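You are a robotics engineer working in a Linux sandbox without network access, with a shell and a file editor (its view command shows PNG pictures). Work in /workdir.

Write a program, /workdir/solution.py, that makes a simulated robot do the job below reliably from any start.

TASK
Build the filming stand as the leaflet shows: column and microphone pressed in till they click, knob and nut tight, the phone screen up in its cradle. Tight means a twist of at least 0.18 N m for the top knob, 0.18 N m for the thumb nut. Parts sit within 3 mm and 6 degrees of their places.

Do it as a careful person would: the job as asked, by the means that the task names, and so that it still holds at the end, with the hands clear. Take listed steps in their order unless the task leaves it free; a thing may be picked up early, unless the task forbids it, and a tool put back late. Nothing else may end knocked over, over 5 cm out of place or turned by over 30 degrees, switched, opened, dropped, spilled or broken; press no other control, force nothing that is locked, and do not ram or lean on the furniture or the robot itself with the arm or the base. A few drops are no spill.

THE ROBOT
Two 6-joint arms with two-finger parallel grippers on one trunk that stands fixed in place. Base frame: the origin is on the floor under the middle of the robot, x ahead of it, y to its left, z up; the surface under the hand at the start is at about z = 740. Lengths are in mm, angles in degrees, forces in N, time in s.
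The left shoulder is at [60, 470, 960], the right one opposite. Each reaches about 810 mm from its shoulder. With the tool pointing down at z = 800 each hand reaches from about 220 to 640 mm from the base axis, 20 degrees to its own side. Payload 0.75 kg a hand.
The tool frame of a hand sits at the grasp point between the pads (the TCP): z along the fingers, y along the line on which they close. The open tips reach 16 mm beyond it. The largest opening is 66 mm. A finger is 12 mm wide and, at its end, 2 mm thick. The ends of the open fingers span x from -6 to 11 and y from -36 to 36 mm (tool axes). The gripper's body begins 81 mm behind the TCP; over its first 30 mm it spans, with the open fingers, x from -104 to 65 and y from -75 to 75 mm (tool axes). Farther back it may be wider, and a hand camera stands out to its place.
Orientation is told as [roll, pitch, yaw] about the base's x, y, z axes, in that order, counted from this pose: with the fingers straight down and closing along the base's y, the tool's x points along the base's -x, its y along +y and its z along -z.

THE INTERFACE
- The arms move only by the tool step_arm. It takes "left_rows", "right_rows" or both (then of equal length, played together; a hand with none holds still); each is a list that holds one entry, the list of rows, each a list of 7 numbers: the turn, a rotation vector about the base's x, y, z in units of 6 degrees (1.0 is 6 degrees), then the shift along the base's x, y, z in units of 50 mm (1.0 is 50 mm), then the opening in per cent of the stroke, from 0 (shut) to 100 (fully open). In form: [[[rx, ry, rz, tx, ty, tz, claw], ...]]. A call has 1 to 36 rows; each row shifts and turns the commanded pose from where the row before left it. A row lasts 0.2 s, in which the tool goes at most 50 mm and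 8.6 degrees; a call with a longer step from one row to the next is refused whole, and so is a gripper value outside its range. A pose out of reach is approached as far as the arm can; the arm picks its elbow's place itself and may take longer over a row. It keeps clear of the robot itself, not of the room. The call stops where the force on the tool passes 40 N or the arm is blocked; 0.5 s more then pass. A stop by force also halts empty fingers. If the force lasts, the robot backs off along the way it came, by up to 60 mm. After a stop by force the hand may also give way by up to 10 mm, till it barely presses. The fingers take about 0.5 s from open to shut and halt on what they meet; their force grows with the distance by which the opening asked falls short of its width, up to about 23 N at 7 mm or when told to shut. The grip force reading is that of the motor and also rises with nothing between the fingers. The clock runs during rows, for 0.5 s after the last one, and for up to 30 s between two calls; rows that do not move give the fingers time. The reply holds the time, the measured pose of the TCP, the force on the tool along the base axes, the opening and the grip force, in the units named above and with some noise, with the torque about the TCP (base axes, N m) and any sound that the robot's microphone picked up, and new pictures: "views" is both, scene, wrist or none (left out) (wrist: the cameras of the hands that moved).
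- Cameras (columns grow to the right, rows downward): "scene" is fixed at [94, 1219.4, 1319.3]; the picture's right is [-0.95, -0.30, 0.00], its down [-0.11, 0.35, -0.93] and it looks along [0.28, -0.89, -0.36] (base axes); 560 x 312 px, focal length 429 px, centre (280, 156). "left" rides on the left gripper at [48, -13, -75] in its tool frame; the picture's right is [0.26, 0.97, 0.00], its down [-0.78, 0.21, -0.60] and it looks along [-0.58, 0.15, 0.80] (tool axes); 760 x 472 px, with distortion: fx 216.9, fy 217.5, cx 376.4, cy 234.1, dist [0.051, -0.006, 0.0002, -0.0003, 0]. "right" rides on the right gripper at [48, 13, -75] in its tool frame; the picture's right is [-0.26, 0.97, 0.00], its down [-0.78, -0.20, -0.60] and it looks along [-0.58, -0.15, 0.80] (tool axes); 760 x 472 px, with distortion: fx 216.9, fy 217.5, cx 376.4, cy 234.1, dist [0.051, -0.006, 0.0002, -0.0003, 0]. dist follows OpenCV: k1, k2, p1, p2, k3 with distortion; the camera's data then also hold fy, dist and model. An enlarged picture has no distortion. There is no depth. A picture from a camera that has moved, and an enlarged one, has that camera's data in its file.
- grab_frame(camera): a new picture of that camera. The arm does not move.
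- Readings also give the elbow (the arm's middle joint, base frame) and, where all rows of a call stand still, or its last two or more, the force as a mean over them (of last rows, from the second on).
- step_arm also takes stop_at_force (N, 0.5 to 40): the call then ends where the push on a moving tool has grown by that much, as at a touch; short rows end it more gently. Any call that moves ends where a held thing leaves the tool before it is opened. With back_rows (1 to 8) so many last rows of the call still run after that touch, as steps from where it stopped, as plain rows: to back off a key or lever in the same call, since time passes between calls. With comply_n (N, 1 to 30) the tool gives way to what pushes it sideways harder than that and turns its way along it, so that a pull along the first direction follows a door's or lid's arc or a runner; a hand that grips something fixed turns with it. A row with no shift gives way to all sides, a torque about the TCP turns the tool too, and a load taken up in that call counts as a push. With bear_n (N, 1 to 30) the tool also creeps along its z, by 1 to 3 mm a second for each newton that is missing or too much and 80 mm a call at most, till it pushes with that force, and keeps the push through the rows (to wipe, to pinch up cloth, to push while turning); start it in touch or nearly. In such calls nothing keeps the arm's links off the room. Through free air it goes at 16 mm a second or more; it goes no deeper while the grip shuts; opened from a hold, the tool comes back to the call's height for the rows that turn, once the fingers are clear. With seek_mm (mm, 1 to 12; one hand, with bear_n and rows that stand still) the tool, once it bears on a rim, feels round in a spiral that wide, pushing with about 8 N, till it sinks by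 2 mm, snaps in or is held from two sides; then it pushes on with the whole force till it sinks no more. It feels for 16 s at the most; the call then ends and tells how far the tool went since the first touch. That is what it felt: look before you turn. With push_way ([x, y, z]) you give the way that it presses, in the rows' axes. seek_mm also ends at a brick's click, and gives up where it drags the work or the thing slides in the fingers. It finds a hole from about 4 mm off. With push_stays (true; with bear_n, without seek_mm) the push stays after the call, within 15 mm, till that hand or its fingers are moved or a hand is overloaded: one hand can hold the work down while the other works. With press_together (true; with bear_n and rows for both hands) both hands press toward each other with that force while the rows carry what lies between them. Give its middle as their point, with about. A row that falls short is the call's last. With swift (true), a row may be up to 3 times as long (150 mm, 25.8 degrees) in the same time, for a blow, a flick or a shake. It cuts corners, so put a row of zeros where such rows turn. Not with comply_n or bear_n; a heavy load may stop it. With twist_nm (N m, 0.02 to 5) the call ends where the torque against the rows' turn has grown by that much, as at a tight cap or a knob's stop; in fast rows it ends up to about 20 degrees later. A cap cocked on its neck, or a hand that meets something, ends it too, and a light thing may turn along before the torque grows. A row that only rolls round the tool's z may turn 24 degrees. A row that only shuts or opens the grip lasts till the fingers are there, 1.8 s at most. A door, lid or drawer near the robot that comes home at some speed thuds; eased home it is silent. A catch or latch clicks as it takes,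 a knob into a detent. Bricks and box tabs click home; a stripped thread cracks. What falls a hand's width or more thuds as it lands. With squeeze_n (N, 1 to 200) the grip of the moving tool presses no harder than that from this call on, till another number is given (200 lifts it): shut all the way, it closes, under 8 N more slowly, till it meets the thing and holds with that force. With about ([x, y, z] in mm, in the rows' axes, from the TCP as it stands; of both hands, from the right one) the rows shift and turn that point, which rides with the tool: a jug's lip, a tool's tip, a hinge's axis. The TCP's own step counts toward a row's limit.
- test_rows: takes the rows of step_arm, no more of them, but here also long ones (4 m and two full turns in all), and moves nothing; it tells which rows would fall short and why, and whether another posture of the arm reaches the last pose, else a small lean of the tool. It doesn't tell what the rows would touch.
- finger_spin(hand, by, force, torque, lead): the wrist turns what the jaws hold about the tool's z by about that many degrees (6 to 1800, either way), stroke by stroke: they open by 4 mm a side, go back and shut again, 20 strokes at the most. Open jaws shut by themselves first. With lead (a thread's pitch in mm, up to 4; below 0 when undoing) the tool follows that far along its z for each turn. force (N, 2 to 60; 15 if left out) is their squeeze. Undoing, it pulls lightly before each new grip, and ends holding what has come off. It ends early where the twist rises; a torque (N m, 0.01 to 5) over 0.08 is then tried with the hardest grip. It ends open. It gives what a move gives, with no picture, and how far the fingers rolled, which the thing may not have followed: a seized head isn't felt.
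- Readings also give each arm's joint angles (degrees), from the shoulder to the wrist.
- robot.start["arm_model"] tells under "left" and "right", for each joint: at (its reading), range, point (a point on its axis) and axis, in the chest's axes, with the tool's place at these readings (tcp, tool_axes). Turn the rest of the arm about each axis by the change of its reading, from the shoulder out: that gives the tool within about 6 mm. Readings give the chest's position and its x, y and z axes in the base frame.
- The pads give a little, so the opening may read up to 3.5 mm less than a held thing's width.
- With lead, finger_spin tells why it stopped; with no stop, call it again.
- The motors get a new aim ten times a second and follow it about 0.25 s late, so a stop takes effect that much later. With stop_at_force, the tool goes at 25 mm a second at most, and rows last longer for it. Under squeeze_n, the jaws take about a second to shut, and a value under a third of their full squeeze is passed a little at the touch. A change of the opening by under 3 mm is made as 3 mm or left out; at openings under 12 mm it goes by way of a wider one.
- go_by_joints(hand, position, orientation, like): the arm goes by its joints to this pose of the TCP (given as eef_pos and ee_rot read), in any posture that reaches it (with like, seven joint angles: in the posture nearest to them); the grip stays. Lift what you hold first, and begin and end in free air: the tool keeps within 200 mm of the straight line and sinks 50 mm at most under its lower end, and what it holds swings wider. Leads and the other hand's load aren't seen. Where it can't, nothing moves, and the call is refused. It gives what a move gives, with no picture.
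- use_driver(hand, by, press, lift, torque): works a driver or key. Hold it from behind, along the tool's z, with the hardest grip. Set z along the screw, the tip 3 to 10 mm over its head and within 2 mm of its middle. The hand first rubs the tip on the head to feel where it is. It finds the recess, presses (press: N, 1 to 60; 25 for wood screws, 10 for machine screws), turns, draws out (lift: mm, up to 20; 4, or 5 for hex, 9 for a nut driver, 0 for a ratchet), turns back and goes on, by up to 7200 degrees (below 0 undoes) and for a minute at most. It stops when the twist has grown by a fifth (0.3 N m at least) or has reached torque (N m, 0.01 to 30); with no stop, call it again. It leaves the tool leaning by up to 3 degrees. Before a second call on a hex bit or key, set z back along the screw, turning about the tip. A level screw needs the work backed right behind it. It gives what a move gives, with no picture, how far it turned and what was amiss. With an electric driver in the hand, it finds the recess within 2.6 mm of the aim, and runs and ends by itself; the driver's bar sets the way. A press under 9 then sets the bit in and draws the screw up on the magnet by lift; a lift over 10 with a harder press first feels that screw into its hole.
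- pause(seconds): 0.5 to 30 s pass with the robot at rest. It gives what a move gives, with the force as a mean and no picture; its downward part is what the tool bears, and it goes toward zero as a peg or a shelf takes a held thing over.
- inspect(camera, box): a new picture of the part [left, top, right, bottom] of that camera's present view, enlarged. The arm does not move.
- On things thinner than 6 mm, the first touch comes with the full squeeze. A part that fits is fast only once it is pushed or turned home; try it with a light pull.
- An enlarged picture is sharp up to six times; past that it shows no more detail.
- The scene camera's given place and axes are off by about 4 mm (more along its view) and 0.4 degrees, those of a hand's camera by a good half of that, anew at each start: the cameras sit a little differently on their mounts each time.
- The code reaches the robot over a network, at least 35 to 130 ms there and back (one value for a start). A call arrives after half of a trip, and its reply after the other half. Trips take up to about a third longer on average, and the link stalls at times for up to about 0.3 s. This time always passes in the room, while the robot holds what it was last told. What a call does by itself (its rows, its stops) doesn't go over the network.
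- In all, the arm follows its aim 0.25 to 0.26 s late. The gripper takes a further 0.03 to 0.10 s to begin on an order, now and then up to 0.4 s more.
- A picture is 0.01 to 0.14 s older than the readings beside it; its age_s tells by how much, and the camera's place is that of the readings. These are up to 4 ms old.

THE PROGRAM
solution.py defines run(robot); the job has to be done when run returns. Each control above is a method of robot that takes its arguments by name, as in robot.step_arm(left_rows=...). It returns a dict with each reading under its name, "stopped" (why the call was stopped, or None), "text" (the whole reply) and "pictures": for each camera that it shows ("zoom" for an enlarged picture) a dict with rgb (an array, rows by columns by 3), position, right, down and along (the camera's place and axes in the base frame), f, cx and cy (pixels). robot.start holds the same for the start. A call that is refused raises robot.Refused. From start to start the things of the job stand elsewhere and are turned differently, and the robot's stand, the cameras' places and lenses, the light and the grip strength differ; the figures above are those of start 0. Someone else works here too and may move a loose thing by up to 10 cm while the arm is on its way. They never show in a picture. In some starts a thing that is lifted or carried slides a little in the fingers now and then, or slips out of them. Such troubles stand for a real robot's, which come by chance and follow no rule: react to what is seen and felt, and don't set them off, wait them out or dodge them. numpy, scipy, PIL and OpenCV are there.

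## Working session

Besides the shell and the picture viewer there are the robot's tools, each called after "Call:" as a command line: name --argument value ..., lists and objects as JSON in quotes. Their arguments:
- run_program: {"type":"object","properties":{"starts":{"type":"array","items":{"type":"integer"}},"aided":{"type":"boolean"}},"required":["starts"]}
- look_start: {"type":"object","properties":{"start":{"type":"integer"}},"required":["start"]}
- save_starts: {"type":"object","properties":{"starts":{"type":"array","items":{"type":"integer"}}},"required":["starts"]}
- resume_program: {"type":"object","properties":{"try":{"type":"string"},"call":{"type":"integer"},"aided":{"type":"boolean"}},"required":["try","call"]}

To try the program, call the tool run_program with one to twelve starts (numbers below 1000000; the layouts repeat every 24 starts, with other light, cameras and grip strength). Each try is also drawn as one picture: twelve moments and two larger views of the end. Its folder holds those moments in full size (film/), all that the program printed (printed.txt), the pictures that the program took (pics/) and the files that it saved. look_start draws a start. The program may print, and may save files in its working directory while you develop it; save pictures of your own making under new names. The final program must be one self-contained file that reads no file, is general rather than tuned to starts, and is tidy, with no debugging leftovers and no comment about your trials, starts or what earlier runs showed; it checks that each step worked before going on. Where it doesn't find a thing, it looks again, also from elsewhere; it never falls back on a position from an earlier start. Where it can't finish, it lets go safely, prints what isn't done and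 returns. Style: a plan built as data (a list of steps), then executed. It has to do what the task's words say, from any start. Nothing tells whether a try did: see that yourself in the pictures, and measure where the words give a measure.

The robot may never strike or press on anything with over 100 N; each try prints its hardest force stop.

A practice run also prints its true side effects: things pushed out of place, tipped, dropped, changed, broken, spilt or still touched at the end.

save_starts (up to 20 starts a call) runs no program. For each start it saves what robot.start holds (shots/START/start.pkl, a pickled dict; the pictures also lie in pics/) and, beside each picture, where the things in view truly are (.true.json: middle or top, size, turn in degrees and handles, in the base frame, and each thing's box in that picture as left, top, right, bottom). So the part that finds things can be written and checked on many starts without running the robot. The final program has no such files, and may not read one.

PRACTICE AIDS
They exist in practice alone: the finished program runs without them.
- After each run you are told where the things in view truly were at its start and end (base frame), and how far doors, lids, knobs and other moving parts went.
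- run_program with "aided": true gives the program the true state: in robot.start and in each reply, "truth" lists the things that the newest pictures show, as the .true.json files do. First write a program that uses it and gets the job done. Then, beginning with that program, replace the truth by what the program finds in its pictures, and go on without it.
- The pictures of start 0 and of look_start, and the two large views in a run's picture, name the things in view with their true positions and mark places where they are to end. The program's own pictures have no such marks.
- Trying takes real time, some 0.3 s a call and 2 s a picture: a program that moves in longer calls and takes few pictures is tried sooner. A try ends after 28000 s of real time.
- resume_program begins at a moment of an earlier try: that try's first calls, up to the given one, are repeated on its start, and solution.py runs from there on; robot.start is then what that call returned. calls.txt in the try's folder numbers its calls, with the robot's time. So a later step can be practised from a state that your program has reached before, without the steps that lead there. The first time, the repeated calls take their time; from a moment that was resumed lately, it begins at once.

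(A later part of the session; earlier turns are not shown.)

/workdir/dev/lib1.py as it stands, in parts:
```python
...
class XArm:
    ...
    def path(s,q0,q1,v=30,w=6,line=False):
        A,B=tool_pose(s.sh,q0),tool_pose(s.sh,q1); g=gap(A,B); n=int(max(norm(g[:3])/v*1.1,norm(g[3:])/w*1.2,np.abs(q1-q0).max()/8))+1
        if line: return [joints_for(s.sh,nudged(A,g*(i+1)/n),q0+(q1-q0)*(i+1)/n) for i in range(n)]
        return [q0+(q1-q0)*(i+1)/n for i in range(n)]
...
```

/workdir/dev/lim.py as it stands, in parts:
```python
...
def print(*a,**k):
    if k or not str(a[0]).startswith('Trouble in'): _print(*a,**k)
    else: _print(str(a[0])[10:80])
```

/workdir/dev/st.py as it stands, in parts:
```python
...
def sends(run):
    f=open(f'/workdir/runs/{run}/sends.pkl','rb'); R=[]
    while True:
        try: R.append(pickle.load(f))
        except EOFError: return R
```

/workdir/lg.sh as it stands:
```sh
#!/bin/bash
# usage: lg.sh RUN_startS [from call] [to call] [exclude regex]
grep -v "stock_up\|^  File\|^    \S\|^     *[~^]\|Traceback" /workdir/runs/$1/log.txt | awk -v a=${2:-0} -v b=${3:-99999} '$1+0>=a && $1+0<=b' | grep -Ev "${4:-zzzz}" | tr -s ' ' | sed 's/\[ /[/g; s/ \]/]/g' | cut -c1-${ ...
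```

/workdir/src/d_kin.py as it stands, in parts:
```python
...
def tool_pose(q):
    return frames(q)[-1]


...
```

```bash
cd /workdir; cat src/i_grasp.py; cat src/b_parts.py
```

```text
# ---------------------------------------------------------------------------
# Choosing how to hold a part
# ---------------------------------------------------------------------------
# Where a part may be pinched: the point, the line of closing, the part's width there, and a cost
BITES = {
    "column": [((0, 0, z), X, 20.1, abs(z - 95) / 3) for z in (78, 95, 112)],
    "microphone": [((0, 0, 56), X, 22.6, 0), ((0, 0, 32), X, 13.7, 6)],
    "short spacer": [((0, 0, z), X, 29.6, abs(z - 30) / 3) for z in (18, 30, 43)],
    "long spacer": [((0, 0, z), X, 29.6, abs(z - 38) / 4) for z in (22, 38, 52, 64)],
    "yoke": [((0, y, 9), X, 34, abs(y) / 2.5) for y in (0, -20, 20, -40, 40, -58, 58)]
    + [((-25, y, 9), Y, 41.8, 90) for y in (-96, 96)],
    "boom": [((x, 0, 9), Y, 31.6, abs(x + 5) / 2.5) for x in (-60, -40, -20, 0, 20)],
    "washer": [((0, 0, z), X, 30, 5 * (z - 6.5)) for z in (6.5, 7.5, 8.5)],
    "weight": [((0, 0, z), X, 42, 4 * (z - 7)) for z in (7, 9, 11)],
    "knob": [((0, 0, z), X, 31.4, 3 * (z - 11)) for z in (11, 14)],
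    "nut": [((0, 0, z), X, 25.5, 3 * (z - 10)) for z in (10, 13)],
    "lamp": [((0, 0, 38.5), X, 34, 0)],
    "cradle": [((0, y, z), X, 57.4, abs(y) / 2 + 4 * (z - 6)) for y in (0, -14, 14) for z in (6, 8)],
    "phone": [((0, y, z), X, 55.2, abs(y) / 2 + 4 * (z - 6.5)) for y in (0, -14, 14) for z in (6.5, 8.5)],
}
# Where a built part may be pressed down (at a width of 0: with the tips of the shut fingers), and the tool's leans
LEANS = np.union1d(np.arange(-175, 180, 10), [0])
PRESSES = {
    "column": ([((0, 0, 46), X, 20.1, 0)] + [((0, 0, 204), axis, 7.7, 40) for axis in circle(1, 0, n=24)[:6]],
               LEANS[LEANS >= 0]),
    "microphone": ([((0, 6, 85), X, 0, 0)], np.arange(60, 81, 5)),
    "base": ([((x, y, 22), axis, 0, np.hypot(x + 15, y) / 6) for x in (-58, -22) for y in (-55, -20, 20, 55)
              for axis in circle(1, 0, n=18)], np.arange(15, 76, 15)),
}
# Where on a built part another may be set down for a while, and how large that may be
LEDGES = {
    "base": ([(x, y, 11.7) for x in (-58, -30, 0) for y in (-55, -25, 0, 25, 55)], 130),
    "yoke": ([(0, y, 15.6) for y in (-96, -55, 55, 96)], 25),
    "boom": ([(x, 0, 15.6) for x in (-48,)], 25),
}
HAND_HULL = np.vstack([palm_shape(1).hull, palm_shape(-1).hull, finger_shape(1).hull, finger_shape(-1).hull])


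def lowest_of_hand(tools):
    return (tools[..., 2, :3] @ HAND_HULL.T).min(-1) + tools[..., 2, 3]


class Grasps:
    """Grasps of a kind of part: the tool's poses in the part's frame, in all its symmetries, the widths and costs."""

    def __init__(self, kind, poses, widths, costs):
        self.turned = spin(2, np.arange(0, 360, KINDS[kind][1] or 10)) @ poses[:, None]
        self.widths, self.costs = np.array(widths), np.array(costs)


@cache
def grasps_of(kind, pressing=False):
    leans = {0: np.arange(0, 180, 5), 90: np.arange(0, 180, 10)}.get(KINDS[kind][1], LEANS)
    bites, leans = PRESSES[kind] if pressing else (BITES[kind], leans)
    tools = (spin(1, -leans)[:, None] @ DOWN @ spin(2, [0, 180])).reshape(-1, 4, 4) @ pose(-PINCH)
    poses = np.vstack([pose(point) @ spin(2, np.degrees(np.arctan2(*axis[:2]))) @ tools for point, axis, _, _ in bites])
    widths, costs = (np.repeat([bite[i] for bite in bites], len(tools)) for i in (2, 3))
    part = [Body(kind, SHAPES[kind], pose(z * Z)) for z in (-2, 2)]
    fingers = [(finger_shape(s), poses @ shifted(np.eye(4), np.outer(widths / 2 * s, Y))) for s in (-1, 1)]
    free = (clearance([(palm_shape(s), poses) for s in (-1, 1)], part, 3) > 0) & (clearance(fingers, part, 1) > -0.8)
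    return Grasps(kind, poses[free], widths[free], costs[free])


@dataclass(eq=False)
class Hold:
    """One way of holding a part at one place: the tool's pose in the part's frame, and how it comes and goes."""
    arm: Arm
    part: Body
    grasp: np.ndarray
    width: float
    opening: float
    way: np.ndarray
    postures: np.ndarray
    drop: float
    cost: float


class Holds:
    """The ways in which an arm can hold a part at a pose, carry it so high from there, and let go of it.

    drop: how far over the pose the part is let go; twist: how far the hand must be able to turn it there;
    keep_off: more bodies to keep clear of; margin: more room for all that reaches as high as the part."""

    def __init__(self, room, arm, part, P, height, drop=0.0, twist=0.0, grasps=None, keep_off=(), margin=0.0):
        self.arm, self.grasps, self.drop, self.known = arm, grasps or grasps_of(part.name), drop, {}
        self.part, self.obstacles = Body(part.name, part.shape, P), room.obstacles(part) + list(keep_off)
        self.firm = [b for b in self.obstacles if b is room.table or b in room.built or b.name.endswith("rest")]
        self.margin, level = margin, P[2, 3] + 5 if margin else np.inf
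        self.firm = [body for body in self.firm if apply(body.world, body.shape.hull)[:, 2].max() < level]
        self.tools = shifted(P, drop * Z) @ self.grasps.turned
        moves = [pose(Z * rise) for rise in np.linspace(0, height - drop, int((height - drop) / 30) + 2)]
        self.turns = int(np.ceil(twist / 9))
        moves = list(P @ spin(2, np.linspace(-twist, 0, self.turns, endpoint=False)) @ inv(P)) + moves
        self.q = arm.joints(np.array(moves)[:, None, None] @ self.tools)
        smooth = np.abs(np.diff(self.q, axis=0)).max((0, 3)) < 45
        above = lowest_of_hand(self.tools) > ground_at(P[:3, 3]) - 7
        self.bounds = np.where(smooth & above, strain(self.q).max(0) + 20 * (drop > 0), np.inf)
        for failed in room.shunned:
            alike = self.tools[..., :3, 2] @ (failed.part.T @ failed.grasp)[:3, 2] > 0.93
            self.bounds += 40 * alike * (failed.arm is arm)

    def danger(self, q, opening):
        """The cost of what the arm comes near in these postures. Fingers may all but touch what is firm."""
        palm, *fingers, forearm = self.arm.movers(q, opening)
        loose = [body for body in self.obstacles if body not in self.firm]
        room = np.minimum(clearance([palm, forearm], self.obstacles, 18), clearance(fingers, loose, 18)) - self.margin
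        return crowding(room, 1, 12, 60) + crowding(clearance(fingers, self.firm, 4), 0.6, 4, 15 + 6 * self.margin)

    def best(self, g):
        """The best hold with this grasp, or None."""
        if g not in self.known:
            holds, costs = {}, self.bounds[g].copy()
            able = np.isfinite(costs)
            if able.any():
                costs[able] += self.danger(self.q[0, g, able], self.grasps.widths[g])

            def surcharge(s):
                holds[s] = self.hold(g, s)
                return holds[s].cost - costs[s] if holds[s] else np.inf

            self.known[g] = holds.get(cheapest(costs, surcharge, 12))
        return self.known[g]

    def hold(self, g, s):
        arm, tool, width, q = self.arm, self.tools[g, s], self.grasps.widths[g], self.q[:, g, s]
        cost = self.bounds[g, s] + self.danger(q, width).max()
        back, up = -tool[:3, 2], Z - tool[:3, 1] * tool[2, 1]
        ways = ((unit(up + back), 0), (unit(up), 1), (back, 2)) if np.isfinite(cost) else ()
        options = [(way, min(width + spare, Arm.STROKE), price + extra)
                   for way, price in ways for spare, extra in ((20, 0), (10, 10))]
        paths = [arm.joints(shifted(tool, np.outer((0, 7, 15, 28, BACK_OFF), way))) for way, _, _ in options]
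        bounds, dangers = [option[2] + strain(path).max() / 2 for option, path in zip(options, paths)], {}

        def surcharge(i):
            path, opening = np.vstack([q[:self.turns], paths[i]]), options[i][1]
            room = clearance(arm.movers(path, opening), [self.part], 12)
            dangers[i] = np.inf if room.min() < 1 else self.danger(path, opening).max() + 2 * (12 - room[-1])
            return dangers[i]

        i = cheapest(bounds, surcharge, 12)
        if i is None:
            return None
        return Hold(arm, self.part, self.grasps.turned[g, s], width, options[i][1], options[i][0],
                    np.vstack([q, paths[i]]), self.drop, cost + bounds[i] + dangers[i])

    @cached_property
    def costs(self):
        """For each grasp, the cost of its best hold."""
        holds = [self.best(g) for g in range(len(self.bounds))]
        return self.grasps.costs + [hold.cost if hold else np.inf for hold in holds]


class Held:
    """The one way in which an arm holds what it has in its hand."""

    def __init__(self, arm):
        self.arm, self.bounds, self.costs = arm, np.zeros((1, 1)), np.zeros(1)
        self.grasps = Grasps(arm.held.name, inv(arm.held.T)[None], [arm.width + 0.8], [0])

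    def best(self, _):
        return Hold(self.arm, self.arm.held, inv(self.arm.held.T), self.arm.width, 0, Z, self.arm.q[None], 0, 0)


def best_carry(*places):
    """The cost of the cheapest grasp that holds at all of these places, and its holds."""
    grasps = places[0].grasps
    bounds = grasps.costs + sum(place.bounds.min(1) for place in places)

    def total(g):
        if any(place.best(g) is None for place in places):
            return np.inf
        return grasps.costs[g] + sum(place.best(g).cost for place in places)

    g = cheapest(bounds, lambda g: total(g) - bounds[g], 25)
    return (np.inf, None) if g is None else (total(g), [place.best(g) for place in places])


def spots_for(room, part):
    """Poses in which the part could be set down for a while, and for each whether it lies on a ledge."""
    shape, (_, period, rests) = part.shape, KINDS[part.name]
    rest = resting(part.name, rests[0])
    yaws = np.arange(0, period, 15) if period and rests[0] == (0, 0) else np.arange(0, 360, 360 if rests[0] == (0, 0) else 20)
    grid = np.stack(np.meshgrid(np.arange(-150, 121, 30), np.arange(-600, 601, 40), [0]), -1).reshape(-1, 3)
    beyond = (np.abs(grid[:, :2]) - MAT_HALF).max(1)
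    places = list(grid[beyond < -max(14, shape.radius / 3)])
    places += list(grid[(beyond > shape.radius + 5) & (grid[:, 0] > shape.radius - 190)] + Z * TABLE_LEVEL)
    on_ground = len(places)
    for body in room.built:
        points, most = LEDGES.get(body.name, ([], 0))
        places += [apply(body.world, point) for point in points if shape.radius < most]
    spots = shifted(spin(2, yaws) @ rest, np.array(places)[:, None])
    ledge = np.repeat(np.arange(len(places)) >= on_ground, len(yaws))
    spots = spots.reshape(-1, 4, 4)
    free = clearance([(shape, shifted(spots, 14 * Z))], room.obstacles(part), 13) > 12
    return spots[free], ledge[free]


def best_detour(part, picks, seats, now, then):
    """The cost of the cheapest way to a seat with a new grip at a spot between, and the holds of its first leg.

    now and then: the room as it is, and as it will be for the second leg."""
    spots, ledge = spots_for(then, part)
    free = clearance([(part.shape, shifted(spots, 14 * Z))], now.obstacles(part), 13) > 12
    spots, ledge = spots[free & (~ledge | (now is then))], ledge[free & (~ledge | (now is then))]
    rest = resting(part.name, KINDS[part.name][2][0])

    def bounds(holds):
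        result = np.full(len(spots), np.inf)
        for g in np.flatnonzero(np.isfinite(holds.costs)):
            turned = holds.grasps.turned[g, ::1 + holds.grasps.turned.shape[1] // 13]
            for chosen, tools in ((ledge, turned), (~ledge, turned[lowest_of_hand(rest @ turned) > 0])):
                if chosen.any() and len(tools):
                    costs = holds.costs[g] + strain(holds.arm.joints(spots[chosen, None] @ tools)).min(1)
                    result[chosen] = np.minimum(result[chosen], costs)
        return result

    first, second = (np.array([bounds(holds) for holds in ends] or [0 * ledge]) for ends in (picks, seats))
    neighbours = [body for body in {*now.obstacles(part), *then.obstacles(part)} if body.name not in ("table", "base")]
    room = clearance([(part.shape, spots)], neighbours, 70)
    extra = np.where(ledge, 30, 0.4 * (70 - room)) + np.linalg.norm(spots[:, :3, 3] - part.place, axis=1) / 40
    costs, legs = first.min(0) + second.min(0) + extra, {}

    def surcharge(i):
        total = extra[i]
        for ends, bound, room in ((seats, second, then), (picks, first, now))[not seats:]:
            end = ends[bound[:, i].argmin()]
            cost, legs[i] = best_carry(end, Holds(room, end.arm, part, spots[i], LIFT, grasps=end.grasps))
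            total += cost
            if legs[i] is None:
                break
        legs[i] = total, legs[i]
        return total - costs[i]

    i = cheapest(costs, surcharge, 70, 150)
    return (np.inf, None) if i is None else legs[i]
# ---------------------------------------------------------------------------
# The things of the job. The world frame lies in the middle of the mat's top, x away from the robot.
# A part's frame is upright and unturned when the part is built in; its origin is under its (main) hole.
# ---------------------------------------------------------------------------
MAT_HALF = np.array([150.0, 400.0])
MAT_HEIGHT, TABLE_LEVEL = 746.0, -6.0
COLUMN_AT, MIC_AT = np.array([55.1, 0.0]), np.array([55.1, -61.9])
LAMP_HOLE, BOOM_STUD, CRADLE_AT, PITCH = np.array([-53.7, 95.8]), 55.2, -89.8, 1.25


def mat_shape(grid):
    shape = Shape(2.0).loop(rect(-149.8, 149.8, -399.8, 399.8, 0))
    for x in range(-130, 131, 20) if grid else ():
        shape.line((x, -380, 0), (x, 380, 0), LINE)
    for y in range(-380, 381, 20) if grid else ():
        shape.line((-130, y, 0), (130, y, 0), LINE)
    return shape


def base_shape():
    return (Shape().post(169, 0, 11.7, foot=False).loop(rect(-76.1, 22.1, -72.9, 72.9, 11.8), LINE)
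            .post(39.4, 11.7, 41.6, *COLUMN_AT).loop(square(20.3, 41.6, *COLUMN_AT))
            .post(23.5, 11.7, 29.6, *MIC_AT).ring(3.1, 29.6, *MIC_AT))


def column_shape():
    return (Shape().prism(square(17.1, 0), square(20.1, 1.5)).post(20.1, 1.5, 27.6, foot=False)
            .post(29.5, 27.6, 33.4).post(20.1, 33.4, 193.2, foot=False)
            .prism(square(20.1, 193.2), square(16, 195.4), foot=False)
            .lathe([(3.86, 195.4), (3.86, 216.6), (3.0, 217.7)], [2]))


def mic_shape():
    return (Shape().rod(2.9, 0, 13.8, rings=[0]).rod(6.85, 13.8, 43.6, rings=[0])
            .lathe([(7.2, 43.6), (11.3, 47.9), (11.3, 65.5), (8.2, 70.6), (2.5, 73.8)], [0]))


def spacer_shape(height):
    return Shape().post(29.6, 0, height - 0.4).loop(square(20.6, height - 0.4))


def yoke_shape():
    shape = Shape().solid(rect(-17, 17, -76, 76, 0) + rect(-17, 17, -76, 76, 15.6)).loop(square(20.2, 15.6))
    corners = [(17, -116.9), (17, 116.9), (-74.9, 116.9), (-74.9, 75.1), (-17, 75.1), (-17, -75.1), (-74.9, -75.1),
               (-74.9, -116.9)]
    for z in (0.1, 15.6):
        shape.loop([(x, y, z) for x, y in corners])
    for x, y in corners:
        shape.line((x, y, 0), (x, y, 15.6))
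    for side in (-1, 1):
        arm = (-74.9, 17, side * 75.1, side * 116.9)
        shape.solid(rect(*arm, 0) + rect(*arm, 15.6)).ring(14.8, 15.6, LAMP_HOLE[0], side * LAMP_HOLE[1])
    return shape


def boom_shape():
    shape = Shape().box(-114.6, 75, -15.8, 15.8, 0.1, 15.6).loop(square(20.2, 15.6))
    shape.lathe([(3.86, 15.6), (3.86, 55), (3.0, 56)], [0, 2], BOOM_STUD)
    for x in (CRADLE_AT - 14, CRADLE_AT + 14):
        shape.rod(3.8, 15.6, 21.5, x, rings=[0])
    return shape


def disc_shape(radius, height, hole):
    return Shape().rod(radius, 0, height).ring(hole, height)


def knob_shape():
    dome = [(15 * np.cos(a), 17 + 6.8 * np.sin(a)) for a in np.radians(np.linspace(0, 80, 6))]
    return Shape().rod(8.5, 0, 4, rings=[0]).rod(15.7, 4, 17).lathe(dome)


def nut_shape():
    return Shape().rod(8.7, 0, 3.6, rings=[0]).rod(12.75, 3.6, 15.9).ring(4.1, 15.9)


def lamp_shape():
    return (Shape().lathe([(1, 0), (13.5, 0), (14.75, 1.3), (14.75, 23.6)]).rod(20, 23.6, 28.8)
            .lathe([(17, 28.8), (17, 43), (16.6, 44.5), (15.5, 45.6), (14, 46)]).ring(5, 46.2))


def cradle_shape():
    shape = Shape().solid(rect(-28.7, 28.7, -60, 60, 0) + rect(-28.7, 28.7, -60, 60, 7.8))
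    wall = [(-31.5, 31), (-31.5, 62.4), (31.5, 62.4), (31.5, 31), (28.8, 31), (28.8, 59.8), (-28.8, 59.8), (-28.8, 31)]
    for side in (-1, 1):
        for z in (0.1, 7.8):
            shape.line((side * 28.7, -31, z), (side * 28.7, 31, z))
        shape.ring(4.2, 7.8, side * 14).loop(rect(-20, 20, side * 31, side * 52.5, 7.8))
        shape.loop([(x, side * y, 14.7) for x, y in wall])
        for x, y in wall[:4]:
            shape.line((x, side * y, 0), (x, side * y, 14.7))
        for (x0, y0), (x1, y1) in zip(wall[:3], wall[1:4]):
            shape.line((x0, side * y0, 0.1), (x1, side * y1, 0.1))
        for x0, x1, y0 in ((-31.5, -28.8, 31), (28.8, 31.5, 31), (-31.5, 31.5, 59.8)):
            shape.solid(rect(x0, x1, side * y0, side * 62.4, 0) + rect(x0, x1, side * y0, side * 62.4, 14.7))
    return shape


def phone_shape():
    shape = Shape().box(-27.6, 27.6, -58.5, 58.5, 0.6, 8.4).ring(4.2, 8.7, 0, -49.5)
    return shape.line((-26, -40.2, 8.7), (26, -40.2, 8.7)).line((-26, 52.7, 8.7), (26, 52.7, 8.7))


def slab(x0, x1, y0, y1, z0, z1, **options):
    return Shape(**options).solid(rect(x0, x1, y0, y1, z0) + rect(x0, x1, y0, y1, z1))


SHAPES = {
    "base": base_shape(), "column": column_shape(), "microphone": mic_shape(),
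    "short spacer": spacer_shape(55), "long spacer": spacer_shape(75), "yoke": yoke_shape(), "boom": boom_shape(),
    "washer": disc_shape(15, 9, 4.25), "weight": disc_shape(21, 11.9, 4.1), "knob": knob_shape(), "nut": nut_shape(),
    "lamp": lamp_shape(), "cradle": cradle_shape(), "phone": phone_shape(),
    "column rest": Shape().post(44, 0, 32).loop(square(21.4, 32)),
    "microphone rest": Shape().post(26, 0, 18).ring(3.5, 18),
    "leaflet": Shape().solid(rect(-4, 250, -225, 225, 0) + rect(150, 250, -225, 225, 275)),
}


# The gripper in its tool frame. A finger's frame lies on its gripping face; side is +1 or -1 along y.
def finger_shape(side):
    tip = [(-1.3, 0, 15.8), (8.5, 0, 15.8), (-1.3, 2.5, 15.8), (8.5, 2.5, 15.8)]
    knee = [(-19, 4.5, -38), (18.5, 4.5, -38), (-19, 16, -38), (18.5, 22, -38)]
    heel = [(-25, 6, -54), (26, 6, -48), (26, 24, -48), (26, 6, -56), (26, 24, -56), (-22, 20, -54)]
    root = [(x, y, -79) for x in (-21, 21) for y in (7, 27)]
    shape = Shape(halo=1.8)
    for corners in (tip + knee, knee + heel + root):
        shape.solid([(x, side * y, z) for x, y, z in corners])
    return shape


def palm_shape(side):
    shape = Shape(halo=2.0, berth=4)
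    for x0, x1, y0, y1, z0, z1 in ((-22, 22, -75, 75, -104, -79), (20, 34, -35, 35, -104, -79),
                                   (-39, 22, -23, 23, -215, -104), (-66, -38, -15, 15, -136, -104)):
        shape.solid(rect(x0, x1, y0, y1, z0) + rect(x0, x1, y0, y1, z1))
    shape.solid([(x, y, z) for x, z in ((-108, -116), (-99, -88), (-58, -108), (-69, -139)) for y in (-23, 23)])
    return shape.solid([(x, side * y, z) for x, z in ((44, -84), (54, -70), (67, -80), (58, -94), (34, -92))
                        for y in (4, 26)])


FOREARM_SHAPE = slab(-30, 320, -28, 28, -26, 26, halo=2.0, berth=12)
UPPER_ARM_SHAPE = slab(-25, 85, -35, 35, 0, 330, halo=2.0, berth=12)

# What the arms keep clear of: the table, the wall at its right end, the robot's own stand (in its frame)
# and, till they are found, the room that the parts and the leaflet may take
TABLE_SHAPE = slab(-190, 600, -700, 700, -60, TABLE_LEVEL).solid(
    rect(-150, 150, -400, 400, -60) + rect(-150, 150, -400, 400, 0))
WALL_SHAPE = slab(-700, 600, -800, -695, -60, 900)
STAND_SHAPE = slab(-300, 175, -620, 620, 600, 833).rod(95, 833, 910, 60, 470).rod(95, 833, 910, 60, -470)
UNSEEN_SHAPE = slab(-200, 250, -480, 480, 0, 230).solid(rect(168, 500, -350, 400, 0) + rect(320, 500, -350, 400, 275))

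# A part's paints from its foot up (each reaches to that height), the turn about its z that changes nothing,
# and the ways in which it can rest (tilts about its x and y), the usual one first
KINDS = {
    "base": ({"dark": 99}, 360, [(0, 0)]),
    "yoke": ({"pale": 99}, 360, [(0, 0), (180, 0)]),
    "boom": ({"orange": 15.7, "pale": 99}, 360, [(0, 0), (90, 0), (-90, 0)]),
    "cradle": ({"dark": 99}, 180, [(0, 0), (180, 0)]),
    "phone": ({"pale": 99}, 360, [(0, 0)]),
    "column rest": ({"wood": 99}, 90, [(0, 0)]),
    "column": ({"pale": 999}, 90, [(0, 91.7)]),
    "lamp": ({"dark": 23.7, "pale": 99}, 0, [(0, 0), (0, 77), (0, 101), (0, 180)]),
    "long spacer": ({"dark": 99}, 90, [(0, 0), (0, 90)]),
    "short spacer": ({"orange": 99}, 90, [(0, 0), (0, 90)]),
    "microphone rest": ({"wood": 99}, 90, [(0, 0)]),
    "microphone": ({"pale": 13.8, "dark": 43.6, "red": 99}, 0, [(0, 83)]),
    "weight": ({"pale": 99}, 0, [(0, 0), (0, 90)]),
    "knob": ({"dark": 99}, 0, [(0, 0), (0, 90), (0, 170)]),
    "washer": ({"pale": 99}, 0, [(0, 0), (0, 90)]),
    "nut": ({"brass": 99}, 0, [(0, 0), (0, 180), (0, 90)]),
}
```

```bash
cd /workdir; ./lg.sh 031_start1 915 980 "  try|grip" | grep stroke| cut -c1-170; echo; ./lg.sh 031_start1 1022 1135 "  try|grip" | grep stroke| cut -c1-170;  echo; ./lg.sh 031_start1 1232 1285 "  try|grip" | grep stroke| cut -c1-170; echo; ./lg.sh 031_start9 960 1085 "  try|grip|screw" | cut -c1-200
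```

```text
 915 1785 stroke 0.14 [-9.4 -8.1 -0.7] [-1.1 1.4 0. 0.3 1. 0.1] [-0.7 -0.8 22.1] 24.10
 919 1795 stroke 0.15 [-8.6 -7.4 -1.4] [-0.2 1. 1.1 0.1 0.8 0.3] [-0.1 -0.8 21.3] 24.10
 923 1805 stroke 0.16 [-9.1 -7.9 0.1] [-0.9 1.5 1.2 0.1 0.8 0.5] [0.9 -0.6 21.1] 24.10
 927 1816 stroke 0.12 [-8. -8.4 -0.2] [-0.6 1.1 1. 0.2 0.9 0.4] [0.1 -0.9 22.2] 24.20
 931 1826 stroke 0.24 [-4.6 -5.9 -0.4] [2.3 -0.6 1. -0.3 0.6 1.] [-0.3 0.6 22.8] 23.90
 935 1837 stroke 0.19 [-5. -6.9 -1.3] [2.4 -1.3 -0.5 -0.3 0.9 0.7] [-0.3 -0.2 21.7] 24.10
 939 1847 stroke 0.13 [-4.1 -6. 0.5] [3.1 -2.6 -0.3 -0.1 0.6 0.5] [-0.6 0.4 23.] 23.90
 943 1858 stroke 0.16 [-4.7 -7.3 -0.2] [3.5 -3.2 -0. -0.4 0.8 0.1] [-0.3 0.5 23.7] 23.90
 947 1869 stroke 0.25 [-0.4 -5.1 -1.1] [6.1 -5.7 0.1 -0.4 0.4 0.4] [-2.1 0.7 23.2] 23.40
 951 1879 stroke 0.18 [4.4 -3.5 -1.9] [11.1 -9.1 0.8 0.1 -0. -0.3] [-2.1 1.6 23.] 19.90
 955 1889 stroke 0.15 [2.8 -4.2 0.] [10.8 -9.1 0.8 0.1 -0. -0.1] [-2.3 0.9 22.4] 19.90
 959 1900 stroke 0.06 [2. -3.5 -1.] [10.6 -9.2 1.2 0.3 -0. -0.4] [-1.1 0.8 23.] 19.80
 963 1910 stroke 0.10 [3.6 -3.1 -0.4] [10.5 -9.4 1. 0.4 0. -0.4] [-1.6 1.6 23.1] 19.90
 967 1921 stroke 0.09 [2. -4.1 -1.6] [11. -9.2 1.5 0.4 -0.2 -0.3] [-0.8 0.8 22.9] 19.50
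 971 1932 stroke 0.00 [3.6 -3.4 0.1] [10. -9.3 0.7 0.2 -0.1 -0.3] [-1.6 1.3 23.2] 20.20
 975 1942 stroke 0.09 [2.6 -3.1 -0.6] [9.9 -9.2 0.8 0.3 -0. -0.5] [-0.6 0.9 22.7] 20.30

1040 2069 stroke 0.08 [-3.1 -3.5 -1.] [-0.8 1.7 -0.6 0.4 -0.4 0.2] [1. -3. 21.6] 45.00
1043 2079 stroke 0.09 [-5.5 -4.7 -0.1] [-0.9 1.7 -1.2 0.1 0.1 0.1] [0.9 -2.3 20.9] 45.00
1110 2216 stroke 0.12 [-6.3 -7.1 -1.3] [0.6 -0.2 0.4 0.2 -0. -0.] [4.4 -6.2 18.8] 45.80
1113 2222 stroke 0.14 [-4.5 -6.4 -0.4] [0.2 -0.1 0.6 0.2 0.1 0.2] [3.3 -6.6 19.8] 45.80
1117 2230 stroke 0.21 [-2.4 -6.3 0.2] [4.1 -5.7 0.8 0.1 -0.2 -0.3] [3.5 -5.7 19.6] 23.10
1121 2237 stroke 0.17 [-1.8 -5.7 0.] [3.9 -5.1 0.3 -0.1 0.2 -0.2] [2.5 -5.6 20.5] 23.70
1125 2245 stroke 0.18 [-1.9 -5.7 -0.5] [4.2 -5.1 -0.1 0. 0.1 0.] [3. -4.7 20.1] 23.50
1129 2252 stroke 0.17 [-3.2 -6.2 -0.1] [3.9 -4.7 -0.2 0. 0.2 -0.3] [1.4 -2.3 21.2] 23.70
1133 2260 stroke 0.15 [-2.5 -5.8 0.2] [3.7 -4.5 0.6 -0.1 -0. -0.2] [2. -3.6 21.1] 23.70

1251 2492 stroke 0.08 [-5.1 -5.9 -2.5] [-0.6 0.9 -0.4 0.3 -0.1 0.] [0.2 -0.3 22.2] 45.80
1254 2500 stroke 0.10 [-4.8 -6.2 -2.9] [-0.1 -0.1 -0.9 0.3 -0.1 0.] [0.6 0.3 22.2] 45.80
1258 2509 stroke 0.38 [-1.9 -5.1 -0.2] [3.1 -4. 0.1 -0.4 -0. 0.8] [-0.3 -0.5 22.1] 24.60
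1262 2519 stroke 0.45 [-0.7 -5. -2.3] [3.3 -3.3 0.1 -0.4 -0.3 1.] [0.6 0.6 22.4] 24.40
1266 2529 stroke 0.43 [-5.9 -6.8 -1.] [0.7 -1.3 -0. -0.4 0.3 1.] [-0.8 -0.1 21.9] 24.80
1270 2539 stroke 0.42 [-4.7 -6.3 -2.4] [-0.1 -1.2 0.3 -0.5 0.3 1.2] [-0.1 -1.4 22.3] 24.80

 960 1989 stroke 0.10 [-5.7 -7.5 -0.2] [-0.2 0.8 -0.2 0.2 -0.3 -0.3] [1.1 0.6 22.6] 24.00
 964 2000 stroke 0.16 [-5.5 -8.3 -0.2] [-0.9 0.7 0.5 0.2 -0.2 -0.] [0.5 0.7 23.2] 24.00
 968 2010 stroke 0.10 [-4.2 -6.8 -0.3] [0.7 0.5 0.6 0.1 -0.6 0.1] [0.3 -0.1 22.] 25.00
 972 2021 stroke 0.42 [-0.3 -2.9 -2.1] [2.2 0.3 -1.1 -0.8 -0.9 1.1] [0.5 0.5 22.7] 24.00
 976 2032 stroke 0.18 [6.7 3.4 -1.2] [8.7 -2.6 0.3 0.2 -1. -0.5] [2.3 -1.1 20.5] 22.50
 980 2044 stroke 0.32 [7.7 1.8 -2.6] [14.1 -7. 2.4 -0.1 -1.6 -0.3] [3.3 -2.2 18.5] 20.50
 984 2054 > stopped in row 12 (right hand): the held thing left the tool; the commanded pose is now the measured one
 984 2054 TROUBLE the right arm was stopped (stopped in row 12 (right hand): the held thing left the tool; the commanded pose is now the measured one)
1027 2133 rss 399
1031 2151 fit105 study long s 0.14/1 boom 0.79/227 washer 0.44/7 knob 0.81/62 weight 0.70/103 weight 0.73/164 nut 0.77/158 | boom[-0.2 -0.1 0.4 0.2 -0.1 -1.8] column[-0. 0. -0. -0.1 -0. -2.]
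1031 2151 GAUGE nut [0.45 0.34 -0.54 -0.22 0.34 -0.]
1031 2151 TURN l45u az-83 c56 75 r30^ az4 c3 [-22. -20. 22.] -0.54
1034 2163 fit106 study base 0.93/967 column 0.75/60 microp 0.77/20 short 0.82/40 yoke 0.94/103 | hand[-0.1 0.2 -0.7 0.1 -0.1 -0.1] column[0.2 0.2 1. 0.2 0. 0.7]
1045 2180 fit107 study boom 0.83/58 knob 0.88/140 weight 0.78/157 weight 0.86/214 nut 0.89/206 | nut[0. -0.2 0.6 0.2 -0.1 0.] boom[0. 0. -0.7 -0.3 0. 0.1] column[-0.2 -0.2 -1. -0.2 -0.2 -0.6
1052 2194 stroke 0.03 [-4.2 3.2 -0.1] [1.7 -0.1 0.7 -0.2 -0.2 -0.] [3.5 5. 19.1] 45.80
1055 2203 stroke 0.08 [-7. 4.2 -1.7] [2.5 2.7 -1. -0.1 -0.1 0.2] [4.2 3.2 20.3] 45.80
1059 2214 stroke 0.44 [-0.5 -3.8 0.4] [-0. -4. 1.3 -0.7 0.2 0.6] [3.2 3.3 16.8] 24.50
1063 2225 stroke 0.12 [1.8 -3.7 -0.5] [0.5 -4.7 0.7 -0.7 -0.1 0.1] [3.4 2.8 18.3] 24.00
1067 2236 stroke 0.45 [-1.8 -1.5 0.8] [0.6 -2.3 0.4 -0.4 0.4 0.7] [3.5 3.5 17.5] 24.20
1071 2246 stroke 0.13 [5.1 -9. 0.5] [1.6 -5.4 1.3 -1.1 -0.9 0.3] [4.2 5.3 15.9] 22.00
1075 2258 stroke 0.29 [5.3 -7.9 0.3] [2.6 -4.3 -0. -0.8 -0.5 0.7] [4.8 5.5 16.4] 21.50
1079 2269 stroke 0.27 [4.5 -7.6 -0.3] [2.7 -4.7 0.5 -0.8 -0.6 0.4] [3.5 4.9 18.7] 21.20
```

```bash
cd /workdir; ./lg.sh 031_start6 376 480 "  try|grip|screw" | cut -c1-220; grep -n "seek\|base\[" runs/031_start6/log.txt | grep -o "^[0-9]*: *[0-9]* *[0-9]* \|base\[[^]]*\]" | paste -sd' ' | tr -s ' ' | cut -c1-2500
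```

```text
 376 650 fit061 study column 0.60/9 long s 0.99/114 boom 0.93/840 washer 0.96/239 knob 0.90/325 | base[-0.7 -0.2 0. 0. -0. 0.] hand[0.6 0.1 -0.3 -0.1 0. -0.] knob[0.5 0. -0.8 0. 1.5 -0.] lon
 376 650 GAUGE knob [0.51 0.04 7.04 0.03 1.48 -0.01]
 376 650 STATE 10 real 1106
 376 650 TURN l50u az-94 c30 105 r45^ az10 c3 [-22. 20. 22.] 7.04
 381 667 fit062 study base 0.94/874 column 0.88/79 short 0.87/62 yoke 0.88/179 | base[-1.2 -0.2 0. 0. -0. 0.2] hand[1.2 0.2 -0.1 -0.1 0. -0.] column[0.3 0.3 1.1 -0.3 1.3 -0.1]
 393 686 fit063 study column 0.47/8 long s 0.97/85 boom 0.92/366 washer 0.95/180 knob 0.88/221 | base[0.9 -0.1 0. -0. -0. -0.] hand[-0.9 0.1 -1. 0. 0.5 0.] column[-0.2 -0.3 -1.1 0.1 -1.2 0.]
 398 698 stroke 0.09 [-6.1 2.8 -0.3] [2.7 0.3 -0.1 -0.5 -1.4 -1.3] [-0.1 1.6 21.7] 51.00
 401 710 stroke 0.13 [-6.4 3.6 -1.6] [1.9 -0.4 -0.9 -0.4 -1.4 -1.7] [-0.4 0.9 23.5] 51.00
 405 724 stroke 0.13 [-3.6 2.3 -0.4] [1.1 -3.1 -0.1 -0.5 -1.3 -1.6] [0.7 -0.1 22.3] 29.70
 409 739 stroke 0.16 [-3.7 2.1 -0.1] [5.2 0.8 -0.2 -0.8 -0.3 -0.5] [-0.2 0.3 21.1] 29.80
 413 753 stroke 0.16 [0.7 -1.6 -0.4] [12.5 4.8 0.8 -1.3 -0.6 0.4] [-0.1 0.2 22.8] 29.70
 417 768 > stopped in row 27 (left hand): the held thing left the tool; the commanded pose is now the measured one
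 417 768 TROUBLE the left arm was stopped (stopped in row 27 (left hand): the held thing left the tool; the commanded pose is now the measured one)
 460 846 rss 384
 463 870 fit064 study column 1.00/36 long s 0.88/84 boom 0.92/558 washer 0.77/74 knob 0.87/217 | hand[0.4 -0.3 -0.9 0. 0. -0.] knob[0.5 0.1 -0.6 -0.6 -0.1 -0.] column[-0.1 0. -0. -0.1 0.6 0.
 463 870 GAUGE knob [0.49 0.06 5.13 -0.56 -0.11 -0.]
 463 870 TURN r45u az0 c34 75 l30^ az-24 c7 [-22. 20. 22.] 5.13
 466 880 fit065 study base 0.97/1062 column 1.00/45 yoke 1.00/27 | column[0.4 0. 0.8 0.2 0.5 0.]
 477 898 fit066 study long s 1.00/140 boom 0.93/899 washer 0.82/138 knob 0.95/219 | hand[-0.2 -0.1 -1.9 0.1 0.2 -0.1] knob[0.1 -0.1 -0.1 0.6 0.5 -0.] column[-0.4 -0. -0.7 -0.1 -0.7 0.5] long
1: 34 55 base[-15 0 0] 18: 65 142 base[-0.4 0.8 0. -0. 0. 0.2] 61: 132 256 base[-0.7 0.5 0. -0. -0. -0.1] 73: 158 312 base[ 0.1 0.6 0. 0. 0. -0. ] 100: 198 379 base[ 1.1 -0.1 0. 0. 0. -0.2] 122: 226 420 base[-0.7 -0.7 -0. 0. -0. 0.5] 167: 300 541 base[-1. 1. 0. -0. -0. 0.1] 179: 321 565 base[ 0.9 -0. 0. -0. -0. 0. ] 187: 336 600 base[ 1.5 -0.6 0. -0. -0. -0.1] 195: 349 614 base[ 0.7 0.1 -0. -0. -0. 0.1] 203: 361 632 base[ 0.3 0.7 0. 0. -0. 0.1] 212: 376 650 base[-0.7 -0.2 0. 0. -0. 0. ] 216: 381 667 base[-1.2 -0.2 0. 0. -0. 0.2] 219: 393 686 base[ 0.9 -0.1 0. -0. -0. -0. ] 242: 460 846 base[ 7 13 0] 361: 600 1215 base[-1.1 0.9 -0. 0. 0. -0.8] 370: 649 1305 base[ 5 15 0] 471: 819 1617 base[-0.2 -1.5 -0. 0. -0. 2. ] 473: 830 1631 base[-0.7 0.5 0. -0. 0. -0.3] 658:1039 2157 base[ 4 16 0] 709:1080 2238 base[ 0. 0.6 0. -0. 0. -0.1]
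```

View /workdir/runs/031_start6/film.png

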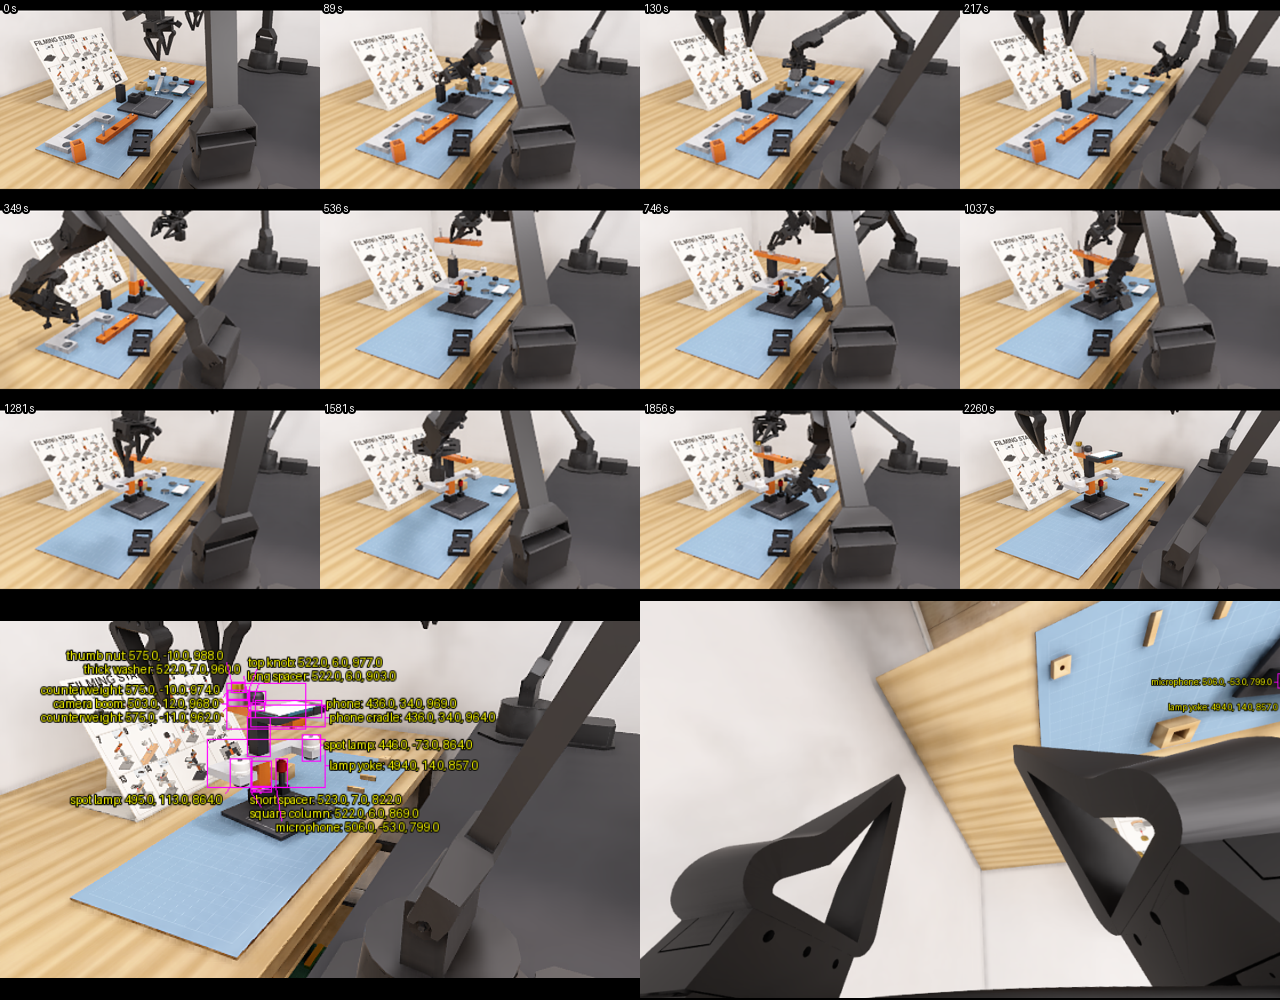

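```bash
cd /workdir; cat dev/st.py; ls runs/031_start6/film; cat > dev/x10.py <<'E'
import sys; sys.path.insert(0,'dev')
from st import *
np.set_printoptions(precision=1,suppress=True,linewidth=200)
S=sends(sys.argv[1]) 
a,b=int(sys.argv[2]),int(sys.argv[3])
for r in S:
    if a<=r['call']<=b:
        T=tool_pose(r['q'])
        print(r['call'],r['side'][0],r['who'][1:3],len(r['aims']),'q',r['q'],'aim-q',r['aim']-r['q'],'F',r['force'],'p',T[:3,3].round())
E
python3 dev/x10.py 031_start6 384 428
```

```text
exec(open('/workdir/dev/c2.py').read())
exec(open('/workdir/dev/hook.py').read().split("LOG=open")[0])
DEV={}
def note(*a): pass
H=open('/workdir/dev/hook.py').read(); exec(H[H.index('def load_state'):H.index('def truth(')]); exec(H[H.index('def desc'):H.index('def spy(')])
class R0:
    Refused=Exception
def state(run,k):
    p=f'/workdir/runs/{run}/state_{k}.pkl'; r=R0(); r.start=pickle.load(open(p,'rb'))['start']; return load_state(r,p)
def sends(run):
    f=open(f'/workdir/runs/{run}/sends.pkl','rb'); R=[]
    while True:
        try: R.append(pickle.load(f))
        except EOFError: return R
00_0s.png
01_89s.png
02_130s.png
03_217s.png
04_349s.png
05_536s.png
06_746s.png
07_1037s.png
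08_1281s.png
09_1581s.png
10_1856s.png
11_2260s.png
384 r ['trace', 'glide'] 4 q [ 63.5  52.3  74.8 -57.5  40.5 -78.5] aim-q [-0.2 -0.1 -1.6  0.7  0.3 -1. ] F [-2.  -4.   1.8] p [ 362.  481. -192.]
385 r ['settle', 'reach_for'] 5 q [ 63.6  52.3  74.9 -57.2  40.6 -78.6] aim-q [-0.3 -0.1 -1.7  0.9  0.2 -1. ] F [-1.5 -1.9  1.7] p [ 360.  481. -193.]
386 r ['g', 'shut'] 1 q [ 63.6  52.3  74.9 -57.2  40.6 -78.5] aim-q [-0.3 -0.1 -1.6  0.9  0.2 -1.2] F [-1.7 -2.5  1.7] p [ 361.  481. -193.]
387 r ['trace', 'glide'] 5 q [ 63.7  53.   74.1 -57.7  40.7 -78. ] aim-q [-0.1 -0.1 -0.8  0.  -0.3 -0.1] F [-1.6 -3.6  5. ] p [ 362.  483. -195.]
388 r ['tighten', 'carry_out'] 5 q [ 63.8  53.   74.2 -58.   40.8 -77.6] aim-q [-0.   0.5 -0.4  1.3 -0.2 -0.7] F [-0.9 -1.6 12.3] p [ 362.  483. -195.]
389 r ['tighten', 'carry_out'] 5 q [ 63.7  52.9  74.3 -57.8  40.4 -77.7] aim-q [ 0.1  1.3  0.   1.6 -0.  -0.6] F [ 0.3  0.9 16.2] p [ 361.  484. -195.]
390 r ['tighten', 'carry_out'] 5 q [ 63.8  52.9  74.3 -57.8  40.2 -77.4] aim-q [-0.1  2.   0.4  2.2 -0.  -0.9] F [ 1.6  1.7 23.3] p [ 360.  485. -195.]
391 l ['travel', 'approach'] 22 q [-63.5  49.5  31.2  48.7  83.6 -70.9] aim-q [ 0.   0.6 -2.8  0.5  0.6  0.4] F [-4.2  7.1 -2.1] p [ 404. -476.   72.]
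394 l ['trace', 'glide'] 4 q [-62.4  49.3  36.2  50.8  79.2 -73.8] aim-q [-0.   1.1 -3.7  0.4  1.2  1.1] F [-0.6 -0.2  1.1] p [ 419. -472.   53.]
395 l ['trace', 'glide'] 4 q [-61.2  50.2  35.4  50.8  78.3 -73.3] aim-q [-0.1  1.9 -5.4  0.   1.6  1.7] F [-4.4  6.2 -0.7] p [ 431. -469.   49.]
396 l ['trace', 'glide'] 4 q [-60.7  51.4  34.   50.7  78.  -72.8] aim-q [-0.   1.9 -5.4  0.   1.6  1.7] F [-3.8  6.9 -0.9] p [ 437. -469.   44.]
397 l ['settle', 'reach_for'] 5 q [-60.7  52.1  32.7  50.8  78.3 -72.3] aim-q [ 0.   1.5 -4.6 -0.1  1.1  1.5] F [-3.7  6.6  0.1] p [ 437. -470.   45.]
398 l ['trace', 'stroke'] 27 q [-34.6  45.6  45.3 -44.1  68.4  73.6] aim-q [-0.3  0.4 -2.5  0.   0.5 -0.9] F [-6.1  2.8 -0.3] p [ 444. -463.   28.]
399 l ['g', 'stroke'] 1 q [-34.6  45.6  45.3 -44.1  68.4  73.6] aim-q [-0.3  0.4 -2.5  0.   0.5 -0.9] F [-5.8  3.9 -0.3] p [ 444. -463.   28.]
400 l ['trace', 'stroke'] 27 q [-60.8  52.3  32.4  50.8  78.2 -72.1] aim-q [-0.3  1.4 -4.5  0.2  1.5  1.1] F [-2.9  7.1 -1.6] p [ 437. -471.   45.]
401 l ['trace', 'stroke'] 27 q [-34.6  45.9  44.9 -44.1  68.7  73.6] aim-q [-0.2  0.3 -2.4 -0.1  0.3 -0.9] F [-6.4  3.6 -1.6] p [ 443. -463.   27.]
402 l ['g', 'stroke'] 1 q [-34.7  45.9  44.9 -44.   68.7  73.6] aim-q [-0.2  0.3 -2.4 -0.1  0.3 -0.8] F [-6.   3.3 -0.8] p [ 443. -463.   27.]
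403 l ['trace', 'stroke'] 27 q [-60.8  52.1  32.7  50.7  78.3 -72.1] aim-q [-0.2  1.6 -4.9  0.3  1.6  1.2] F [-3.7  7.4 -1.1] p [ 437. -471.   44.]
404 l ['g', 'shut'] 1 q [-60.8  52.6  31.9  50.7  78.6 -72. ] aim-q [-0.2  1.2 -4.1  0.2  1.3  1.1] F [ 1.8 -3.6  2.4] p [ 437. -471.   44.]
405 l ['trace', 'stroke'] 27 q [-34.9  46.1  44.4 -44.   68.7  73.2] aim-q [ 0.1  0.3 -2.2 -0.2  0.5 -0.3] F [-3.6  2.3 -0.4] p [ 442. -466.   28.]
406 l ['g', 'stroke'] 1 q [-34.7  46.1  44.5 -44.2  68.7  73.7] aim-q [-0.1  0.3 -2.3 -0.   0.5 -0.8] F [ 1.2 -0.9  1.1] p [ 443. -465.   28.]
407 l ['trace', 'stroke'] 27 q [-60.7  52.6  32.   50.8  78.6 -72.1] aim-q [-0.2  1.4 -4.6  0.1  1.4  1.3] F [-4.1  7.1 -1. ] p [ 438. -470.   43.]
408 l ['g', 'shut'] 1 q [-60.8  52.5  32.1  50.8  78.3 -72.2] aim-q [-0.2  1.4 -4.7  0.1  1.7  1.4] F [-0.5  2.4 -0.8] p [ 437. -471.   44.]
409 l ['trace', 'stroke'] 27 q [-34.5  45.1  46.6 -44.6  67.2  73.9] aim-q [-0.5  0.3 -2.6  0.3  0.6  0.5] F [-3.7  2.1 -0.1] p [ 445. -462.   27.]
410 l ['g', 'stroke'] 1 q [-34.5  45.2  46.1 -44.4  67.7  75. ] aim-q [-0.5  0.2 -2.1  0.1  0.1 -0.6] F [-5.6  5.1 -0.9] p [ 445. -462.   29.]
411 l ['trace', 'stroke'] 27 q [-61.   50.9  35.7  52.4  76.7 -74.5] aim-q [-0.2  1.8 -5.3 -0.1  1.8  1.7] F [-3.9  5.4 -2.2] p [ 437. -470.   44.]
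412 l ['g', 'shut'] 1 q [-61.2  51.4  34.9  52.4  76.9 -74.2] aim-q [-0.1  1.4 -4.5 -0.2  1.6  1.4] F [-1.4  3.1 -0.1] p [ 436. -472.   44.]
413 l ['trace', 'stroke'] 27 q [-33.7  45.3  46.2 -45.   66.8  74.2] aim-q [-1.2  0.3 -2.5  0.5  1.1  0.6] F [ 0.7 -1.6 -0.4] p [ 452. -458.   28.]
414 l ['g', 'stroke'] 1 q [-34.6  45.4  46.2 -44.9  67.3  75.9] aim-q [-0.3  0.2 -2.5  0.5  0.6 -1.1] F [-2.4  2.8  0.1] p [ 444. -465.   27.]
415 l ['trace', 'stroke'] 27 q [-61.   51.9  33.8  52.   77.5 -73.4] aim-q [-0.3  1.1 -3.7  0.1  1.1  0.8] F [-3.2  7.  -0.8] p [ 437. -471.   44.]
416 l ['g', 'shut'] 1 q [-61.1  51.9  33.9  52.1  77.3 -73.7] aim-q [-0.1  1.  -3.7 -0.   1.4  1.1] F [ 1.7 -2.9  1.1] p [ 436. -473.   44.]
417 l ['trace', 'stroke'] 27 q [-32.2  44.7  46.3 -44.6  67.4  75.8] aim-q [0. 0. 0. 0. 0. 0.] F [-1.   0.6  0.5] p [ 463. -444.   33.]
418 l ['withdraw', 'back_out'] 3 q [-32.2  44.9  43.  -44.9  68.2  76.9] aim-q [-0.1  0.4 -0.7 -0.2  0.4  0.1] F [-6.4  3.5 -1.4] p [ 466. -448.   53.]
419 l ['g', 'withdraw'] 1 q [-32.2  44.9  42.5 -44.9  68.6  77.2] aim-q [-0.1  0.4 -0.2 -0.2  0.  -0.1] F [-5.6  3.6 -1. ] p [ 465. -448.   56.]
420 l ['trace', 'glide'] 7 q [-34.8  38.8  45.8 -44.8  68.3  76.8] aim-q [-0.1 -2.1  2.1  0.1 -1.   0.4] F [ 6.3 -4.5  2.1] p [ 434. -461.  100.]
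422 r ['withdraw', 'back_out'] 3 q [ 63.9  51.5  72.6 -58.9  40.3 -77.9] aim-q [-0.1  0.1  0.8  1.6  0.2 -0.4] F [-0.2  0.2 -2.9] p [ 367.  498. -169.]
423 r ['g', 'withdraw'] 1 q [ 63.9  51.5  72.4 -58.9  40.4 -77.9] aim-q [-0.1  0.2  1.   1.6  0.  -0.3] F [ 0.   1.5 -2.2] p [ 368.  499. -167.]
424 r ['trace', 'glide'] 7 q [ 65.5  44.   72.2 -57.2  43.6 -81.4] aim-q [ 0.  -0.8  3.1  1.5 -0.3  0.2] F [ 2.   6.  -2.3] p [361. 514. -89.]
426 l ['travel', 'park'] 19 q [ -8.3 -18.4 102.4   0.1  91.    0.7] aim-q [ 0.4 -0.8 -0.  -0.1  0.1  0. ] F [ 3.3 -0.4  2.1] p [275. -39. 136.]
428 r ['travel', 'park'] 27 q [ -7.9 -19.6 104.4   0.3  90.3  -0.3] aim-q [-0.4 -1.  -0.1  0.2  0.1 -0.1] F [ 2.3 -0.3  1.1] p [269. -36. 131.]
```

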